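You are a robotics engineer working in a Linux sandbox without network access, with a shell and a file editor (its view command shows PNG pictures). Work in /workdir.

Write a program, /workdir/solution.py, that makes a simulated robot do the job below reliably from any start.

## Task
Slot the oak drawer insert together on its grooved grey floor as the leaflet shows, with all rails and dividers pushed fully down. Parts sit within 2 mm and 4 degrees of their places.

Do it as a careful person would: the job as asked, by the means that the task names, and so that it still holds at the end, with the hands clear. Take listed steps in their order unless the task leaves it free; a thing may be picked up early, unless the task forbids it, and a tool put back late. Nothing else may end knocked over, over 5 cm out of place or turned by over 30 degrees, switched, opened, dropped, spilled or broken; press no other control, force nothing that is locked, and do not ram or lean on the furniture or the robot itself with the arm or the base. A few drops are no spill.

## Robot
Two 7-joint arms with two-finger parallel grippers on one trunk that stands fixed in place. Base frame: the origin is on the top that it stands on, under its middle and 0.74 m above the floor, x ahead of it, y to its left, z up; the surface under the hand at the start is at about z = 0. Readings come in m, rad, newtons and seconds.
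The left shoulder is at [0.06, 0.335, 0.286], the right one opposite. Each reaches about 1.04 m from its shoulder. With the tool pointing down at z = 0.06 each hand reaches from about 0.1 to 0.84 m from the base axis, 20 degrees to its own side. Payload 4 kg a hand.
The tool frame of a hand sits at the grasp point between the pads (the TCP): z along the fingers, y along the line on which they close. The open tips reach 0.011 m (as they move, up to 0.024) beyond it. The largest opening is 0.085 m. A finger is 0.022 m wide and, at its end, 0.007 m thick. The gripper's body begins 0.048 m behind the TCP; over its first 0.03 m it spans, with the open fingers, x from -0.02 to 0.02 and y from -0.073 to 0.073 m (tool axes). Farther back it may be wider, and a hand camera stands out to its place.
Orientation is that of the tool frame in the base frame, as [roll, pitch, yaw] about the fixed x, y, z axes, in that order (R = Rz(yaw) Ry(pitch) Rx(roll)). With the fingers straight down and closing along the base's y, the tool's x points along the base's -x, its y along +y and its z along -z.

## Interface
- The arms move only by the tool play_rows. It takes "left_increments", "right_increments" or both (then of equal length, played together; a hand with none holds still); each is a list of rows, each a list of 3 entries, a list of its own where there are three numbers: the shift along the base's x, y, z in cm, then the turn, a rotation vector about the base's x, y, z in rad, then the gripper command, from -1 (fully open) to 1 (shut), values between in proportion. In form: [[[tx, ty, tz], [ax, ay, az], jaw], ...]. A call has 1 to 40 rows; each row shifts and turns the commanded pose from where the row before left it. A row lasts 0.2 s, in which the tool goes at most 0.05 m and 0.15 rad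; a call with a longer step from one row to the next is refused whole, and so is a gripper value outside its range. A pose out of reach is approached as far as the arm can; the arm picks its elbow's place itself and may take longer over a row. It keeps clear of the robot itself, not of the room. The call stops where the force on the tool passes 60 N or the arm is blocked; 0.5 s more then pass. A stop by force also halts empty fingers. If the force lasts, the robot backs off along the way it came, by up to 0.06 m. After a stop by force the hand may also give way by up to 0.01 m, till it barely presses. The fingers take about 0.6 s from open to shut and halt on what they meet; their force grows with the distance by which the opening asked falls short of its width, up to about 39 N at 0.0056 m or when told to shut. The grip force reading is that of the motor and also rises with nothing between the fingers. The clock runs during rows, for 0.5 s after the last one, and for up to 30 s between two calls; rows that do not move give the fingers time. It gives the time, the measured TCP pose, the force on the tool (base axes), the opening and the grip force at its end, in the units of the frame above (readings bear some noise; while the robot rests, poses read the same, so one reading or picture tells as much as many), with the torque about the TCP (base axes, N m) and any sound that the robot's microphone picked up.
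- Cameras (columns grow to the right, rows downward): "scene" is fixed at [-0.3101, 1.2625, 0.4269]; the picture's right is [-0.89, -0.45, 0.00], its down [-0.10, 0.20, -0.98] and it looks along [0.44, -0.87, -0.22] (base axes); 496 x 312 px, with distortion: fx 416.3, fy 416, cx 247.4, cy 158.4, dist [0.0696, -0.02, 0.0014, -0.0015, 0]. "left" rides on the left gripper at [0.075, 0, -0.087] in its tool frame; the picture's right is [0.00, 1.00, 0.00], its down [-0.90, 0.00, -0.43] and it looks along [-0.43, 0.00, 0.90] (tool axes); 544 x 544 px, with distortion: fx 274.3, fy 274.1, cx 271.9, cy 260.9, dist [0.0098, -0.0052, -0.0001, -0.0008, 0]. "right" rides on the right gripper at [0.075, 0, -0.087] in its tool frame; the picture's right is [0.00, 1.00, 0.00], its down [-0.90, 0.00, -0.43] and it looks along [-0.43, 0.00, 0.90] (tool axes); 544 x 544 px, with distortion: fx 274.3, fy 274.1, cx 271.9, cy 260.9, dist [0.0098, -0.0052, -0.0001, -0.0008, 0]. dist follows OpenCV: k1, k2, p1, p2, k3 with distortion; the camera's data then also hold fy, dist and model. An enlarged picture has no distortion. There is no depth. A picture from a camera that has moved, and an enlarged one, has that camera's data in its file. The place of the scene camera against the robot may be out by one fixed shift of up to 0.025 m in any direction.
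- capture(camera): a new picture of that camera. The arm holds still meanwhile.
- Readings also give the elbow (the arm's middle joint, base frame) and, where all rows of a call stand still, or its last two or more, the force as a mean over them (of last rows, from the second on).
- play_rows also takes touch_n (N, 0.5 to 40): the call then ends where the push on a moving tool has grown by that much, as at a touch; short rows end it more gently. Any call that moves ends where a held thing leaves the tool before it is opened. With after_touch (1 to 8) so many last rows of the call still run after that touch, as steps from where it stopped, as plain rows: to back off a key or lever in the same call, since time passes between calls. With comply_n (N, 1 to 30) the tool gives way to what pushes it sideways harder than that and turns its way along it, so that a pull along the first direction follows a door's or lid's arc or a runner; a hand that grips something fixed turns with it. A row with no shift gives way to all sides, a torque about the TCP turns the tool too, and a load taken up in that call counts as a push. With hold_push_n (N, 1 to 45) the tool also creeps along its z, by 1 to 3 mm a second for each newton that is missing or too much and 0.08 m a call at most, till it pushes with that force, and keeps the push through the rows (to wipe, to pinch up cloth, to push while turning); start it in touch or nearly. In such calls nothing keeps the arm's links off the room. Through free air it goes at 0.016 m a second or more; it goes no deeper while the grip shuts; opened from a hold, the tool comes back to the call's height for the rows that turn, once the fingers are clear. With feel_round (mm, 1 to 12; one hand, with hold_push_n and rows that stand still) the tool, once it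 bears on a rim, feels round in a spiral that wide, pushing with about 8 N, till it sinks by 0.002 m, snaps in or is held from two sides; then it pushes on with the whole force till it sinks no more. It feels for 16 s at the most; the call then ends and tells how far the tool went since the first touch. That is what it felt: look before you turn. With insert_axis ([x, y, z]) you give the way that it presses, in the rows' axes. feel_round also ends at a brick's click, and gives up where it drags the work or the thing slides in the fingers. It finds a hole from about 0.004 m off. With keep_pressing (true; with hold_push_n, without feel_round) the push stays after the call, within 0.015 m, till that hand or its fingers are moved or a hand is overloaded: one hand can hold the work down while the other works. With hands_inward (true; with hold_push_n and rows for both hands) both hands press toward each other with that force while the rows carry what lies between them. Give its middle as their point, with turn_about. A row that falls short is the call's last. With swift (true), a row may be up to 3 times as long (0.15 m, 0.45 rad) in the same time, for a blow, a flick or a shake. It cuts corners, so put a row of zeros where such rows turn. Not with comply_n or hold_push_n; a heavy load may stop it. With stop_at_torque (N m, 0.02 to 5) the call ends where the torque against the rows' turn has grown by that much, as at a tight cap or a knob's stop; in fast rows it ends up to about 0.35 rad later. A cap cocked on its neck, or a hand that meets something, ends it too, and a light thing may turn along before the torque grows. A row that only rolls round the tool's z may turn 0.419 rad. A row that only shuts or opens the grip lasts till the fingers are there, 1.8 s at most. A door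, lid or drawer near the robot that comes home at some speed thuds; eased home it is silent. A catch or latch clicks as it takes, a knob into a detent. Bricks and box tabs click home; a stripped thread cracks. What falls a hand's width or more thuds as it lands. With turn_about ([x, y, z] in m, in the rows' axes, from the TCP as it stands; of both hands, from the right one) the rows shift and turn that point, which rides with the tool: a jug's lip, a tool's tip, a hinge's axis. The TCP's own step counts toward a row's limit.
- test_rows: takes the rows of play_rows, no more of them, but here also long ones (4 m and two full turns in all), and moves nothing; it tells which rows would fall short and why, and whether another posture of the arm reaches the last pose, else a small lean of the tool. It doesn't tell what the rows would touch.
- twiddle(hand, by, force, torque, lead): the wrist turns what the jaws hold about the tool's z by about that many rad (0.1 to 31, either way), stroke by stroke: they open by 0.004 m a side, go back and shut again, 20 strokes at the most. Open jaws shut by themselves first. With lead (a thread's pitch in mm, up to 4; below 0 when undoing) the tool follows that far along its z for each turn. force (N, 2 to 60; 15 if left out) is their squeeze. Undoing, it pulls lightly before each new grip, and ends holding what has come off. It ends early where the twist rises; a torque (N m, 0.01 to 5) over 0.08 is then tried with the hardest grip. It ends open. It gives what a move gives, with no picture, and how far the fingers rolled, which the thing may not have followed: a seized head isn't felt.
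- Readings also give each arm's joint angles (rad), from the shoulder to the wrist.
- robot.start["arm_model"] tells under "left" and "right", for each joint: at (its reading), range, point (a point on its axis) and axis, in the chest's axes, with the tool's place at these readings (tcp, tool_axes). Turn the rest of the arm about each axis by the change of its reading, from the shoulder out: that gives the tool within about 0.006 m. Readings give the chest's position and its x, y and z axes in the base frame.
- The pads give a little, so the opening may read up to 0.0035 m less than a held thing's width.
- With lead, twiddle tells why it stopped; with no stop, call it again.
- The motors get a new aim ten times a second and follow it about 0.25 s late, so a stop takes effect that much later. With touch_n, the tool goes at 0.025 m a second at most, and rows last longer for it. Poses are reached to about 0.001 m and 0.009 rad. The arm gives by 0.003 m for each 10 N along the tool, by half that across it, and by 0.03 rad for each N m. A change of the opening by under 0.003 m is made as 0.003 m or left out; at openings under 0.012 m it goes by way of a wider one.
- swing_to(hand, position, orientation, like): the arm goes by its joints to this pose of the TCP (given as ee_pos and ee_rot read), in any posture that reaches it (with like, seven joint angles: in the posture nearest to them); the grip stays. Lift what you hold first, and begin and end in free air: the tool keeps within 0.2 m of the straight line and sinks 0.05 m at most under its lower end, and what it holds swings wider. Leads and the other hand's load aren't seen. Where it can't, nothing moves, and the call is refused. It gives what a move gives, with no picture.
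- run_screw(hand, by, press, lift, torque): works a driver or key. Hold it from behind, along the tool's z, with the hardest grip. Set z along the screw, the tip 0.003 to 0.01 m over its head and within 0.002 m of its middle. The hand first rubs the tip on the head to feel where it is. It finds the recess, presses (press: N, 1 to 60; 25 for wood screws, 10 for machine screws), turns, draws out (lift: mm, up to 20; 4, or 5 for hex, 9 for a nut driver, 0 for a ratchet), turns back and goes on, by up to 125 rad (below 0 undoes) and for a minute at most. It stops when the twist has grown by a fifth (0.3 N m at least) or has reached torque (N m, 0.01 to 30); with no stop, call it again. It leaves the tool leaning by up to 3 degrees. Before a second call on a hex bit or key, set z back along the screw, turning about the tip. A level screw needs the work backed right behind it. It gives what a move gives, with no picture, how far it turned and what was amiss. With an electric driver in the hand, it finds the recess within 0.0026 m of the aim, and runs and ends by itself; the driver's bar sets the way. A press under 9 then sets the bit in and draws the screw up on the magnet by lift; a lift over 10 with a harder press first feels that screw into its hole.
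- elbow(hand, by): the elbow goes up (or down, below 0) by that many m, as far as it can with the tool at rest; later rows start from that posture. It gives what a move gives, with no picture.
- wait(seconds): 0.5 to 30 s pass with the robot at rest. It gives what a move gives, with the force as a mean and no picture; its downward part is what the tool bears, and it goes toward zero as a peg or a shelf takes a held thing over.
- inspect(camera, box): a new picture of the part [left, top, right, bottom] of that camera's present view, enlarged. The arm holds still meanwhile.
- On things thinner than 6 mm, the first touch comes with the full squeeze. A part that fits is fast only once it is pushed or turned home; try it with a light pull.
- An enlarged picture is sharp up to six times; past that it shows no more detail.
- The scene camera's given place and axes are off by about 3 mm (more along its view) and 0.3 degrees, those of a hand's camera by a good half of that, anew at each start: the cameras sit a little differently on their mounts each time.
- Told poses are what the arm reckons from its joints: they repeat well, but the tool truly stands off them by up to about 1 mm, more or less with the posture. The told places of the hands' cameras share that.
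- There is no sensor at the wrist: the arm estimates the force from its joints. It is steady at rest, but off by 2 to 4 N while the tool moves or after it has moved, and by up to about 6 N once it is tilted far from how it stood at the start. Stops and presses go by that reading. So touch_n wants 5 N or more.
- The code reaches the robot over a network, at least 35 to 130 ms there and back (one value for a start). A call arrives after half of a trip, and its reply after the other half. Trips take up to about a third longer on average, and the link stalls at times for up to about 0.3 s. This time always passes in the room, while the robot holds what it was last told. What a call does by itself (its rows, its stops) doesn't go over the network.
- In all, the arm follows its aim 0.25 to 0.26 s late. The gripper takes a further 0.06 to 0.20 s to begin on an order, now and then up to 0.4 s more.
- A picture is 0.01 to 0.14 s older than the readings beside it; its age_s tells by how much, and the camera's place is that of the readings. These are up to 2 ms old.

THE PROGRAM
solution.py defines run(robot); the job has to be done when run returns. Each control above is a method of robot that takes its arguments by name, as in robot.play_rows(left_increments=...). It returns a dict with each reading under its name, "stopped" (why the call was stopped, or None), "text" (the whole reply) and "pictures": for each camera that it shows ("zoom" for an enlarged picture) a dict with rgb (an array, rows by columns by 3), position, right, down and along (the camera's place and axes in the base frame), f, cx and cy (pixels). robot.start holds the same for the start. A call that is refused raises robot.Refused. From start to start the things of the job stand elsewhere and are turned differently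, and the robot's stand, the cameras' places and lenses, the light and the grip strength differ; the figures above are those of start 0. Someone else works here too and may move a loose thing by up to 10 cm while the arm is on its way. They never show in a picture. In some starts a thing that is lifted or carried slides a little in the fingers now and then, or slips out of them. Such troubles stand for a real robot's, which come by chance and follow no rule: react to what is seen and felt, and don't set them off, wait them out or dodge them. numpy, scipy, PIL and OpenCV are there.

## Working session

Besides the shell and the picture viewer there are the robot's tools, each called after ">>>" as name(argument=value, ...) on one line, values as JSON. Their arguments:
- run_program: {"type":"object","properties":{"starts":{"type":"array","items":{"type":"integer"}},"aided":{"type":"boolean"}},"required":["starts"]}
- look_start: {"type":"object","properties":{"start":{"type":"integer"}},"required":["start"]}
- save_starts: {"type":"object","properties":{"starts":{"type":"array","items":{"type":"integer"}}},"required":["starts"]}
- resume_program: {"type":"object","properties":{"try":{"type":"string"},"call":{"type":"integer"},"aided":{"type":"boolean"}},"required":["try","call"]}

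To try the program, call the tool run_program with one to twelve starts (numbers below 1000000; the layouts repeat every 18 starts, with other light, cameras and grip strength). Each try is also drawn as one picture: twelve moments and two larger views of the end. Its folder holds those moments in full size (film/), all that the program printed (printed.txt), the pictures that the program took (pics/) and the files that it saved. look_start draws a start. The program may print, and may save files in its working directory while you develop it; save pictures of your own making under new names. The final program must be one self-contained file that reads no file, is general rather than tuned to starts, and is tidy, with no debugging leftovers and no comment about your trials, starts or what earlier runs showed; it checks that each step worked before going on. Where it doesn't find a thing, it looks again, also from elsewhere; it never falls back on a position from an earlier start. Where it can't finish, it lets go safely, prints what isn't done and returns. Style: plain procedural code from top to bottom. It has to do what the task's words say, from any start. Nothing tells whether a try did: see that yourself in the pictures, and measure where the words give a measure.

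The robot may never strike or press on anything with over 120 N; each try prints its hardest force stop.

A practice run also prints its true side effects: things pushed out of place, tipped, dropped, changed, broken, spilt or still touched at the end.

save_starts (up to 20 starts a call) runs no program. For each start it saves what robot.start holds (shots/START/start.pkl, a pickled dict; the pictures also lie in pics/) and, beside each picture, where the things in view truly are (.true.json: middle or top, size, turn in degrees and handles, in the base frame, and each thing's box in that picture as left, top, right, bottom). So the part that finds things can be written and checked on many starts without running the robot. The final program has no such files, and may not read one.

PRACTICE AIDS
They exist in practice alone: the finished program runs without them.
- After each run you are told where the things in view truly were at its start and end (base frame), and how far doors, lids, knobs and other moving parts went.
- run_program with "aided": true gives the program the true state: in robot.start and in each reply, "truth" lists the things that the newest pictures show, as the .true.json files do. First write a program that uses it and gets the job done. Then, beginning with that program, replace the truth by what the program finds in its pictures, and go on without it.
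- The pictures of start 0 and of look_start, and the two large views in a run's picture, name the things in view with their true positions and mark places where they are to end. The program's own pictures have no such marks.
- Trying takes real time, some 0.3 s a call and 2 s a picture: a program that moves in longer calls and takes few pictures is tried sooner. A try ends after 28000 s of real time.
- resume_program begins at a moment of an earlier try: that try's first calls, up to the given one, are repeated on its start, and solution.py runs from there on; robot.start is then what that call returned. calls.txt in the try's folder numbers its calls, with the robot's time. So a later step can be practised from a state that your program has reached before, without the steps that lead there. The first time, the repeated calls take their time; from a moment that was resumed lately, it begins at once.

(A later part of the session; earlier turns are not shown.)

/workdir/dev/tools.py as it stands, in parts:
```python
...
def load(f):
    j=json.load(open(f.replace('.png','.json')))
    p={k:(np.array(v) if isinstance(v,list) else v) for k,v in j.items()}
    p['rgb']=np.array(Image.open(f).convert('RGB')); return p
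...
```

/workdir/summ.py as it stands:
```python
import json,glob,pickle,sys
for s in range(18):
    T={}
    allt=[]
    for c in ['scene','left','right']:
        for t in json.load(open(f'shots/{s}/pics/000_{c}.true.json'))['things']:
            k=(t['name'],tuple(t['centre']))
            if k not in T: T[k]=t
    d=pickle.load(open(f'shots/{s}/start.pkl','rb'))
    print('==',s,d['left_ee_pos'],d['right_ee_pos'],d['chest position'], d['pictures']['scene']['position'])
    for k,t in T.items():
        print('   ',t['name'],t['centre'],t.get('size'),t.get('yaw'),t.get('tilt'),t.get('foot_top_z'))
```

View /workdir/start0/pics/000_scene.png

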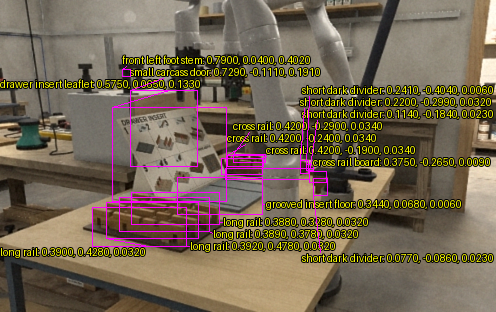

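```bash
cd /workdir; python3 - <<'E'
import pickle,numpy as np,cv2
d=pickle.load(open('runs/007_start2/survey.pkl','rb'))
ims=[cv2.resize(s['pictures']['zoom']['rgb'],(400,400),interpolation=cv2.INTER_AREA) for s in d['shots']]
while len(ims)%4: ims.append(ims[0]*0)
cv2.imwrite('/tmp/m.png',np.vstack([np.hstack(ims[i:i+4]) for i in range(0,len(ims),4)])[...,::-1])
print(d['shots'][0].keys()); print({k:v for k,v in d['shots'][0]['pictures']['zoom'].items() if k!='rgb'}); print(d['shots'][0]['truth'])
E
python3 summ.py | grep -v -E "board|leaflet|carcass|cross" | cut -c1-110 | head -200
```

```text
dict_keys(['stopped', 'text', '1.79 times; it has an f, cx and cy of its own', 'truth', 'pictures', 'hand', 'tool'])
{'position': array([0.4617, 0.0199, 0.4604]), 'right': array([ 0.5483, -0.8017, -0.2378]), 'down': array([-0.5814, -0.5699,  0.5806]), 'along': array([-0.601 , -0.18  , -0.7787]), 'f': 492.1, 'cx': 271.3, 'cy': 466.5, 'age_s': 0.056}
[{'name': 'grooved insert floor', 'centre': [0.328, 0.167, 0.006], 'size': [0.3, 0.224, 0.012], 'yaw': -10.0, 'tilt': 0, 'foot_top_z': [0.0, 0.012]}, {'name': 'cross rail', 'centre': [0.46, -0.144, 0.034], 'size': [0.212, 0.012, 0.049], 'yaw': -1.0, 'tilt': 0, 'foot_top_z': [0.009, 0.058]}, {'name': 'cross rail', 'centre': [0.459, -0.194, 0.034], 'size': [0.212, 0.012, 0.049], 'yaw': -1.0, 'tilt': 0, 'foot_top_z': [0.009, 0.058]}, {'name': 'cross rail', 'centre': [0.458, -0.244, 0.034], 'size': [0.212, 0.012, 0.049], 'yaw': -1.0, 'tilt': 0, 'foot_top_z': [0.009, 0.058]}, {'name': 'long rail', 'centre': [0.392, 0.603, 0.011], 'size': [0.296, 0.012, 0.045], 'yaw': 167.0, 'tilt': 97, 'foot_top_z': [0.0, 0.022]}, {'name': 'long rail', 'centre': [0.366, 0.488, 0.032], 'size': [0.296, 0.012, 0.045], 'yaw': -5.0, 'tilt': 0, 'foot_top_z': [0.009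, 0.054]}, {'name': 'long rail', 'centre': [0.365, 0.33, 0.023], 'size': [0.296, 0.012, 0.045], 'yaw': 180.0, 'tilt': 0, 'foot_top_z': [0.0, 0.045]}, {'name': 'long rail', 'centre': [0.357, 0.389, 0.032], 'size': [0.296, 0.012, 0.045], 'yaw': -5.0, 'tilt': 0, 'foot_top_z': [0.009, 0.054]}, {'name': 'short dark divider', 'centre': [0.23, -0.011, 0.023], 'size': [0.072, 0.012, 0.045], 'yaw': 150.0, 'tilt': 0, 'foot_top_z': [0.0, 0.045]}, {'name': 'short dark divider', 'centre': [0.298, -0.192, 0.032], 'size': [0.072, 0.012, 0.045], 'yaw': -1.0, 'tilt': 0, 'foot_top_z': [0.009, 0.054]}, {'name': 'short dark divider', 'centre': [0.502, -0.284, 0.032], 'size': [0.072, 0.012, 0.045], 'yaw': -18.0, 'tilt': 0, 'foot_top_z': [0.009, 0.054]}, {'name': 'short dark divider', 'centre': [0.446, -0.355, 0.006], 'size': [0.072, 0.012, 0.045], 'yaw': 37.0, 'tilt': 90, 'foot_top_z': [0.0, 0.012]}, {'name': 'long rail board', 'centre': [0.364, 0.463, 0.009], 'size': [0.21, 0.32, 0.017], 'yaw': -95.0, 'tilt': 0, 'foot_top_z': [0.0, 0.017]}, {'name': 'drawer insert leaflet', 'centre': [0.625, 0.115, 0.133], 'size': [0.42, 0.193, 0.265], 'yaw': -90.0, 'tilt': 0, 'foot_top_z': [0.0, 0.265]}, {'name': 'cross rail board', 'centre': [0.414, -0.218, 0.009], 'size': [0.21, 0.32, 0.017], 'yaw': -91.0, 'tilt': 0, 'foot_top_z': [0.0, 0.017]}]
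== 0 [0.4258, 0.1746, 0.3319] [0.4396, -0.1366, 0.3192] [0.0, 0.0002, 0.2859] [-0.3101  1.2625  0.4269]
    grooved insert floor [0.344, 0.068, 0.006] [0.3, 0.224, 0.012] -91.0 0 [0.0, 0.012]
    long rail [0.392, 0.478, 0.032] [0.296, 0.012, 0.045] -1.0 0 [0.009, 0.054]
    long rail [0.39, 0.428, 0.032] [0.296, 0.012, 0.045] -1.0 0 [0.009, 0.054]
    long rail [0.389, 0.378, 0.032] [0.296, 0.012, 0.045] -1.0 0 [0.009, 0.054]
    long rail [0.388, 0.328, 0.032] [0.296, 0.012, 0.045] -1.0 0 [0.009, 0.054]
    short dark divider [0.077, -0.086, 0.023] [0.072, 0.012, 0.045] -114.0 0 [0.0, 0.045]
    short dark divider [0.114, -0.184, 0.023] [0.072, 0.012, 0.045] -179.0 0 [0.0, 0.045]
    short dark divider [0.22, -0.299, 0.032] [0.072, 0.012, 0.045] 140.0 0 [0.009, 0.054]
    short dark divider [0.241, -0.404, 0.006] [0.072, 0.012, 0.045] 133.0 90 [0.0, 0.012]
    front left foot stem [0.79, 0.04, 0.402] None None None None
== 1 [0.4219, 0.1829, 0.2532] [0.4239, -0.1788, 0.3401] [-0.0001, 0.0001, 0.2858] [-0.1447  1.2615  0.4341]
    grooved insert floor [0.293, 0.058, 0.006] [0.3, 0.224, 0.012] -152.0 0 [0.0, 0.012]
    long rail [0.438, 0.522, 0.023] [0.296, 0.012, 0.045] 0.0 0 [0.0, 0.045]
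    long rail [0.493, 0.449, 0.032] [0.296, 0.012, 0.045] -6.0 0 [0.009, 0.054]
    long rail [0.425, 0.37, 0.032] [0.296, 0.012, 0.045] 0.0 0 [0.009, 0.054]
    long rail [0.425, 0.32, 0.032] [0.296, 0.012, 0.045] 0.0 0 [0.009, 0.054]
    short dark divider [0.11, -0.171, 0.023] [0.072, 0.012, 0.045] 24.0 0 [0.0, 0.045]
    short dark divider [0.309, -0.106, 0.023] [0.072, 0.012, 0.045] 177.0 0 [0.0, 0.045]
    short dark divider [0.458, -0.147, 0.023] [0.072, 0.012, 0.045] 173.0 0 [0.0, 0.045]
    short dark divider [0.481, -0.384, 0.032] [0.072, 0.012, 0.045] -65.0 0 [0.009, 0.054]
== 2 [0.417, 0.1935, 0.336] [0.4349, -0.1485, 0.25] [-0.0001, -0.0002, 0.2859] [-0.0709 -0.3406  1.0075]
    grooved insert floor [0.328, 0.167, 0.006] [0.3, 0.224, 0.012] -10.0 0 [0.0, 0.012]
    long rail [0.392, 0.603, 0.011] [0.296, 0.012, 0.045] 167.0 97 [0.0, 0.022]
    long rail [0.366, 0.488, 0.032] [0.296, 0.012, 0.045] -5.0 0 [0.009, 0.054]
    long rail [0.365, 0.33, 0.023] [0.296, 0.012, 0.045] 180.0 0 [0.0, 0.045]
    long rail [0.357, 0.389, 0.032] [0.296, 0.012, 0.045] -5.0 0 [0.009, 0.054]
    short dark divider [0.23, -0.011, 0.023] [0.072, 0.012, 0.045] 150.0 0 [0.0, 0.045]
    short dark divider [0.298, -0.192, 0.032] [0.072, 0.012, 0.045] -1.0 0 [0.009, 0.054]
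    short dark divider [0.502, -0.284, 0.032] [0.072, 0.012, 0.045] -18.0 0 [0.009, 0.054]
    short dark divider [0.446, -0.355, 0.006] [0.072, 0.012, 0.045] 37.0 90 [0.0, 0.012]
== 3 [0.3792, 0.2596, 0.3465] [0.4397, -0.134, 0.3076] [-0.0, -0.0001, 0.2859] [-0.3245 -0.653   1.1347]
    grooved insert floor [0.385, 0.121, 0.006] [0.3, 0.224, 0.012] -90.0 0 [0.0, 0.012]
    long rail [0.425, 0.52, 0.032] [0.296, 0.012, 0.045] 0.0 0 [0.009, 0.054]
    long rail [0.425, 0.47, 0.032] [0.296, 0.012, 0.045] 0.0 0 [0.009, 0.054]
    long rail [0.425, 0.42, 0.032] [0.296, 0.012, 0.045] 0.0 0 [0.009, 0.054]
    long rail [0.348, 0.347, 0.032] [0.296, 0.012, 0.045] -5.0 0 [0.009, 0.054]
    short dark divider [0.199, 0.016, 0.023] [0.072, 0.012, 0.045] -58.0 0 [0.0, 0.045]
    short dark divider [0.209, -0.084, 0.023] [0.072, 0.012, 0.045] 44.0 0 [0.0, 0.045]
    short dark divider [0.245, -0.275, 0.032] [0.072, 0.012, 0.045] -169.0 0 [0.009, 0.054]
    short dark divider [0.454, -0.342, 0.032] [0.072, 0.012, 0.045] 82.0 0 [0.009, 0.054]
== 4 [0.481, 0.2525, 0.2931] [0.4514, -0.0872, 0.325] [-0.0001, -0.0, 0.2858] [-0.1256 -1.1124  0.4998]
    grooved insert floor [0.351, 0.12, 0.006] [0.3, 0.224, 0.012] -92.0 0 [0.0, 0.012]
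    long rail [0.449, 0.571, 0.023] [0.296, 0.012, 0.045] 4.0 0 [0.0, 0.045]
    long rail [0.473, 0.511, 0.032] [0.296, 0.012, 0.045] 164.0 0 [0.009, 0.054]
    long rail [0.425, 0.42, 0.032] [0.296, 0.012, 0.045] 0.0 0 [0.009, 0.054]
    long rail [0.425, 0.37, 0.032] [0.296, 0.012, 0.045] 0.0 0 [0.009, 0.054]
    short dark divider [0.28, -0.059, 0.023] [0.072, 0.012, 0.045] -5.0 0 [0.0, 0.045]
    short dark divider [0.378, -0.314, 0.032] [0.072, 0.012, 0.045] -162.0 0 [0.009, 0.054]
    short dark divider [0.234, -0.325, 0.006] [0.072, 0.012, 0.045] 72.0 90 [0.0, 0.012]
    front left foot stem [0.84, 0.09, 0.402] None None None None
== 5 [0.4964, 0.2213, 0.3026] [0.4386, -0.1379, 0.2549] [-0.0001, 0.0, 0.2859] [-0.2029  0.6925  1.2361]
    grooved insert floor [0.284, 0.11, 0.006] [0.3, 0.224, 0.012] 98.0 0 [0.0, 0.012]
    long rail [0.321, 0.478, 0.032] [0.296, 0.012, 0.045] 3.0 0 [0.009, 0.054]
    long rail [0.324, 0.428, 0.032] [0.296, 0.012, 0.045] 3.0 0 [0.009, 0.054]
    long rail [0.326, 0.378, 0.032] [0.296, 0.012, 0.045] 3.0 0 [0.009, 0.054]
    long rail [0.328, 0.328, 0.032] [0.296, 0.012, 0.045] 3.0 0 [0.009, 0.054]
    short dark divider [0.178, -0.246, 0.006] [0.072, 0.012, 0.045] 134.0 90 [0.0, 0.012]
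    short dark divider [0.135, -0.135, 0.023] [0.072, 0.012, 0.045] -147.0 0 [0.0, 0.045]
    short dark divider [0.498, -0.346, 0.032] [0.072, 0.012, 0.045] 139.0 0 [0.009, 0.054]
    short dark divider [0.372, -0.357, 0.032] [0.072, 0.012, 0.045] 15.0 0 [0.009, 0.054]
    front left foot [0.79, 0.04, 0.422] None None None None
== 6 [0.4965, 0.2205, 0.2394] [0.4355, -0.1487, 0.2926] [0.0001, -0.0, 0.2859] [-0.4545 -0.787   1.4132]
    grooved insert floor [0.288, 0.094, 0.006] [0.3, 0.224, 0.012] 140.0 0 [0.0, 0.012]
    long rail [0.402, 0.527, 0.032] [0.296, 0.012, 0.045] 2.0 0 [0.009, 0.054]
    long rail [0.404, 0.477, 0.032] [0.296, 0.012, 0.045] 2.0 0 [0.009, 0.054]
    long rail [0.405, 0.427, 0.032] [0.296, 0.012, 0.045] 2.0 0 [0.009, 0.054]
    long rail [0.407, 0.378, 0.032] [0.296, 0.012, 0.045] 2.0 0 [0.009, 0.054]
    short dark divider [0.21, -0.126, 0.023] [0.072, 0.012, 0.045] 164.0 0 [0.0, 0.045]
    short dark divider [0.271, -0.202, 0.023] [0.072, 0.012, 0.045] 82.0 0 [0.0, 0.045]
    short dark divider [0.511, -0.303, 0.032] [0.072, 0.012, 0.045] 81.0 0 [0.009, 0.054]
    short dark divider [0.418, -0.323, 0.032] [0.072, 0.012, 0.045] -71.0 0 [0.009, 0.054]
== 7 [0.4948, 0.2245, 0.2465] [0.4411, -0.1282, 0.2824] [0.0001, -0.0, 0.2858] [-0.5524  0.9699  1.5005]
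    grooved insert floor [0.325, 0.063, 0.006] [0.3, 0.224, 0.012] -93.0 0 [0.0, 0.012]
    long rail [0.296, 0.542, 0.015] [0.296, 0.012, 0.045] 161.0 90 [0.0, 0.029]
    long rail [0.348, 0.429, 0.032] [0.296, 0.012, 0.045] 2.0 0 [0.009, 0.054]
    long rail [0.349, 0.379, 0.032] [0.296, 0.012, 0.045] 2.0 0 [0.009, 0.054]
    long rail [0.351, 0.329, 0.032] [0.296, 0.012, 0.045] 2.0 0 [0.009, 0.054]
    short dark divider [0.25, -0.209, 0.029] [0.072, 0.012, 0.045] 166.0 23 [-0.005, 0.064]
    short dark divider [0.115, -0.048, 0.023] [0.072, 0.012, 0.045] -153.0 0 [0.0, 0.045]
    short dark divider [0.248, -0.374, 0.032] [0.072, 0.012, 0.045] -108.0 0 [0.009, 0.054]
    short dark divider [0.427, -0.387, 0.032] [0.072, 0.012, 0.045] -106.0 0 [0.009, 0.054]
== 8 [0.5377, 0.0777, 0.3133] [0.4633, -0.2846, 0.2669] [0.0001, 0.0001, 0.2857] [-0.0329 -0.3835  0.9859]
    grooved insert floor [0.385, 0.015, 0.006] [0.3, 0.224, 0.012] -89.0 0 [0.0, 0.012]
    long rail [0.323, 0.496, 0.012] [0.296, 0.012, 0.045] -156.0 94 [0.0, 0.024]
    long rail [0.409, 0.377, 0.032] [0.296, 0.012, 0.045] 1.0 0 [0.009, 0.054]
    long rail [0.41, 0.327, 0.032] [0.296, 0.012, 0.045] 1.0 0 [0.009, 0.054]
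    long rail [0.3, 0.219, 0.023] [0.296, 0.012, 0.045] 169.0 0 [0.0, 0.045]
    short dark divider [0.282, -0.165, 0.023] [0.072, 0.012, 0.045] 160.0 0 [0.0, 0.045]
    short dark divider [0.317, -0.3, 0.032] [0.072, 0.012, 0.045] 45.0 0 [0.009, 0.054]
    short dark divider [0.574, -0.419, 0.032] [0.072, 0.012, 0.045] 174.0 0 [0.009, 0.054]
    short dark divider [0.483, -0.442, 0.032] [0.072, 0.012, 0.045] 76.0 0 [0.009, 0.054]
    front right foot stem [0.84, -0.31, 0.402] None None None None
== 9 [0.4097, 0.2091, 0.3426] [0.4239, -0.1779, 0.3084] [0.0, -0.0001, 0.2858] [-0.1877  0.5421  0.839 ]
    grooved insert floor [0.275, 0.067, 0.006] [0.3, 0.224, 0.012] 13.0 0 [0.0, 0.012]
    long rail [0.405, 0.478, 0.032] [0.296, 0.012, 0.045] 2.0 0 [0.009, 0.054]
    long rail [0.407, 0.429, 0.032] [0.296, 0.012, 0.045] 2.0 0 [0.009, 0.054]
    long rail [0.409, 0.379, 0.032] [0.296, 0.012, 0.045] 2.0 0 [0.009, 0.054]
    long rail [0.411, 0.329, 0.032] [0.296, 0.012, 0.045] 2.0 0 [0.009, 0.054]
    short dark divider [0.116, -0.145, 0.023] [0.072, 0.012, 0.045] -131.0 0 [0.0, 0.045]
    short dark divider [0.268, -0.115, 0.023] [0.072, 0.012, 0.045] 163.0 0 [0.0, 0.045]
    short dark divider [0.349, -0.391, 0.023] [0.072, 0.012, 0.045] -162.0 0 [0.0, 0.045]
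    short dark divider [0.245, -0.348, 0.027] [0.072, 0.012, 0.045] 27.0 14 [-0.003, 0.057]
== 10 [0.4394, 0.1369, 0.3133] [0.4256, -0.1737, 0.3073] [-0.0002, -0.0001, 0.2857] [-0.4897 -0.9169  0.8255]
    grooved insert floor [0.274, 0.025, 0.006] [0.3, 0.224, 0.012] -35.0 0 [0.0, 0.012]
    long rail [0.425, 0.42, 0.032] [0.296, 0.012, 0.045] 0.0 0 [0.009, 0.054]
    long rail [0.425, 0.37, 0.032] [0.296, 0.012, 0.045] 0.0 0 [0.009, 0.054]
    long rail [0.425, 0.32, 0.032] [0.296, 0.012, 0.045] 0.0 0 [0.009, 0.054]
    long rail [0.474, 0.345, 0.032] [0.296, 0.012, 0.045] -180.0 0 [0.009, 0.054]
    short dark divider [0.291, -0.194, 0.023] [0.072, 0.012, 0.045] 176.0 0 [0.0, 0.045]
    short dark divider [0.171, -0.139, 0.023] [0.072, 0.012, 0.045] 122.0 0 [0.0, 0.045]
    short dark divider [0.384, -0.444, 0.027] [0.072, 0.012, 0.045] 110.0 12 [-0.003, 0.057]
    short dark divider [0.527, -0.377, 0.032] [0.072, 0.012, 0.045] -179.0 0 [0.009, 0.054]
== 11 [0.4132, 0.2038, 0.3147] [0.4332, -0.1542, 0.2673] [-0.0001, 0.0001, 0.2859] [-0.3761  1.2757  1.4251]
    grooved insert floor [0.335, 0.065, 0.006] [0.3, 0.224, 0.012] -89.0 0 [0.0, 0.012]
    long rail [0.464, 0.55, 0.012] [0.296, 0.012, 0.045] -17.0 95 [0.0, 0.024]
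    long rail [0.393, 0.428, 0.032] [0.296, 0.012, 0.045] 2.0 0 [0.009, 0.054]
    long rail [0.394, 0.378, 0.032] [0.296, 0.012, 0.045] 2.0 0 [0.009, 0.054]
    long rail [0.316, 0.299, 0.032] [0.296, 0.012, 0.045] 168.0 0 [0.009, 0.054]
    short dark divider [0.269, -0.118, 0.023] [0.072, 0.012, 0.045] 152.0 0 [0.0, 0.045]
    short dark divider [0.143, -0.038, 0.023] [0.072, 0.012, 0.045] -100.0 0 [0.0, 0.045]
    short dark divider [0.372, -0.379, 0.032] [0.072, 0.012, 0.045] 83.0 0 [0.009, 0.054]
    short dark divider [0.221, -0.375, 0.032] [0.072, 0.012, 0.045] 35.0 0 [0.009, 0.054]
== 12 [0.4176, 0.1932, 0.3255] [0.4273, -0.1702, 0.3172] [0.0001, 0.0, 0.2858] [-0.2602 -0.5537  0.8767]
    grooved insert floor [0.301, 0.047, 0.006] [0.3, 0.224, 0.012] -133.0 0 [0.0, 0.012]
    long rail [0.425, 0.47, 0.032] [0.296, 0.012, 0.045] 0.0 0 [0.009, 0.054]
    long rail [0.425, 0.42, 0.032] [0.296, 0.012, 0.045] 0.0 0 [0.009, 0.054]
    long rail [0.425, 0.37, 0.032] [0.296, 0.012, 0.045] 0.0 0 [0.009, 0.054]
    long rail [0.425, 0.32, 0.032] [0.296, 0.012, 0.045] 0.0 0 [0.009, 0.054]
    short dark divider [0.183, -0.137, 0.023] [0.072, 0.012, 0.045] -18.0 0 [0.0, 0.045]
    short dark divider [0.11, -0.216, 0.023] [0.072, 0.012, 0.045] -63.0 0 [0.0, 0.045]
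    short dark divider [0.237, -0.397, 0.006] [0.072, 0.012, 0.045] -69.0 90 [0.0, 0.012]
    short dark divider [0.463, -0.152, 0.023] [0.072, 0.012, 0.045] 7.0 0 [0.0, 0.045]
== 13 [0.4992, 0.2146, 0.2396] [0.4375, -0.142, 0.2527] [0.0002, -0.0, 0.2856] [-0.4611  1.3197  1.2435]
    grooved insert floor [0.293, 0.068, 0.006] [0.3, 0.224, 0.012] -96.0 0 [0.0, 0.012]
    long rail [0.434, 0.497, 0.032] [0.296, 0.012, 0.045] -176.0 0 [0.009, 0.054]
    long rail [0.375, 0.42, 0.032] [0.296, 0.012, 0.045] 0.0 0 [0.009, 0.054]
    long rail [0.375, 0.37, 0.032] [0.296, 0.012, 0.045] 0.0 0 [0.009, 0.054]
    long rail [0.375, 0.32, 0.032] [0.296, 0.012, 0.045] 0.0 0 [0.009, 0.054]
    short dark divider [0.27, -0.155, 0.027] [0.072, 0.012, 0.045] -102.0 13 [-0.003, 0.057]
    short dark divider [0.084, -0.132, 0.023] [0.072, 0.012, 0.045] -148.0 0 [0.0, 0.045]
    short dark divider [0.331, -0.42, 0.006] [0.072, 0.012, 0.045] -149.0 90 [0.0, 0.012]
    short dark divider [0.424, -0.377, 0.032] [0.072, 0.012, 0.045] -143.0 0 [0.009, 0.054]
== 14 [0.5121, 0.3166, 0.2439] [0.4335, -0.1535, 0.3292] [0.0001, 0.0001, 0.2857] [-0.2933  0.6818  1.3013]
    grooved insert floor [0.258, 0.092, 0.006] [0.3, 0.224, 0.012] 26.0 0 [0.0, 0.012]
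    long rail [0.441, 0.545, 0.006] [0.296, 0.012, 0.045] 4.0 90 [0.0, 0.012]
    long rail [0.375, 0.42, 0.032] [0.296, 0.012, 0.045] 0.0 0 [0.009, 0.054]
    long rail [0.375, 0.37, 0.032] [0.296, 0.012, 0.045] 0.0 0 [0.009, 0.054]
    long rail [0.375, 0.32, 0.032] [0.296, 0.012, 0.045] 0.0 0 [0.009, 0.054]
    short dark divider [0.145, -0.146, 0.023] [0.072, 0.012, 0.045] -80.0 0 [0.0, 0.045]
    short dark divider [0.209, -0.122, 0.023] [0.072, 0.012, 0.045] -87.0 0 [0.0, 0.045]
    short dark divider [0.181, -0.298, 0.006] [0.072, 0.012, 0.045] -58.0 90 [0.0, 0.012]
    short dark divider [0.332, -0.394, 0.027] [0.072, 0.012, 0.045] -94.0 12 [-0.003, 0.056]
== 15 [0.5324, 0.5141, 0.2429] [0.4568, -0.0548, 0.2595] [-0.0001, 0.0, 0.286] [-0.3026 -0.702   1.5705]
    grooved insert floor [0.304, 0.163, 0.006] [0.3, 0.224, 0.012] -87.0 0 [0.0, 0.012]
    long rail [0.368, 0.531, 0.032] [0.296, 0.012, 0.045] 4.0 0 [0.009, 0.054]
    long rail [0.371, 0.481, 0.032] [0.296, 0.012, 0.045] 4.0 0 [0.009, 0.054]
    long rail [0.311, 0.589, 0.006] [0.296, 0.012, 0.045] 2.0 90 [0.0, 0.012]
    long rail [0.378, 0.381, 0.032] [0.296, 0.012, 0.045] 4.0 0 [0.009, 0.054]
    short dark divider [0.191, -0.033, 0.023] [0.072, 0.012, 0.045] 18.0 0 [0.0, 0.045]
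    short dark divider [0.263, -0.117, 0.032] [0.072, 0.012, 0.045] 164.0 0 [0.009, 0.054]
    short dark divider [0.368, -0.343, 0.023] [0.072, 0.012, 0.045] 178.0 0 [0.0, 0.045]
    short dark divider [0.184, -0.204, 0.006] [0.072, 0.012, 0.045] -115.0 90 [0.0, 0.012]
== 16 [0.5201, 0.2854, 0.2628] [0.5353, -0.0957, 0.255] [-0.0002, 0.0, 0.2859] [-0.3525  0.7714  1.2335]
    grooved insert floor [0.327, 0.111, 0.006] [0.3, 0.224, 0.012] -96.0 0 [0.0, 0.012]
    long rail [0.437, 0.553, 0.011] [0.296, 0.012, 0.045] -166.0 95 [0.0, 0.022]
    long rail [0.386, 0.428, 0.032] [0.296, 0.012, 0.045] 1.0 0 [0.009, 0.054]
    long rail [0.387, 0.378, 0.032] [0.296, 0.012, 0.045] 1.0 0 [0.009, 0.054]
    long rail [0.388, 0.328, 0.032] [0.296, 0.012, 0.045] 1.0 0 [0.009, 0.054]
    short dark divider [0.136, -0.21, 0.023] [0.072, 0.012, 0.045] 6.0 0 [0.0, 0.045]
    short dark divider [0.209, -0.054, 0.023] [0.072, 0.012, 0.045] -62.0 0 [0.0, 0.045]
    short dark divider [0.527, -0.385, 0.032] [0.072, 0.012, 0.045] -72.0 0 [0.009, 0.054]
    short dark divider [0.385, -0.387, 0.032] [0.072, 0.012, 0.045] 36.0 0 [0.009, 0.054]
    front left foot stem [0.79, 0.04, 0.402] None None None None
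== 17 [0.3723, 0.2685, 0.3293] [0.4436, -0.1209, 0.3077] [-0.0001, 0.0, 0.2857] [-0.1521  0.6303  0.9177]
    grooved insert floor [0.253, 0.118, 0.006] [0.3, 0.224, 0.012] -167.0 0 [0.0, 0.012]
    long rail [0.408, 0.52, 0.03] [0.296, 0.012, 0.045] -150.0 4 [0.0, 0.059]
    long rail [0.375, 0.42, 0.032] [0.296, 0.012, 0.045] 0.0 0 [0.009, 0.054]
    long rail [0.45, 0.391, 0.032] [0.296, 0.012, 0.045] 0.0 0 [0.009, 0.054]
    long rail [0.375, 0.32, 0.032] [0.296, 0.012, 0.045] 0.0 0 [0.009, 0.054]
    short dark divider [0.225, -0.234, 0.032] [0.072, 0.012, 0.045] -153.0 0 [0.009, 0.054]
    short dark divider [0.203, -0.089, 0.023] [0.072, 0.012, 0.045] 24.0 0 [0.0, 0.045]
    short dark divider [0.482, -0.378, 0.032] [0.072, 0.012, 0.045] 172.0 0 [0.009, 0.054]
    short dark divider [0.296, -0.364, 0.032] [0.072, 0.012, 0.045] -118.0 0 [0.009, 0.054]
```

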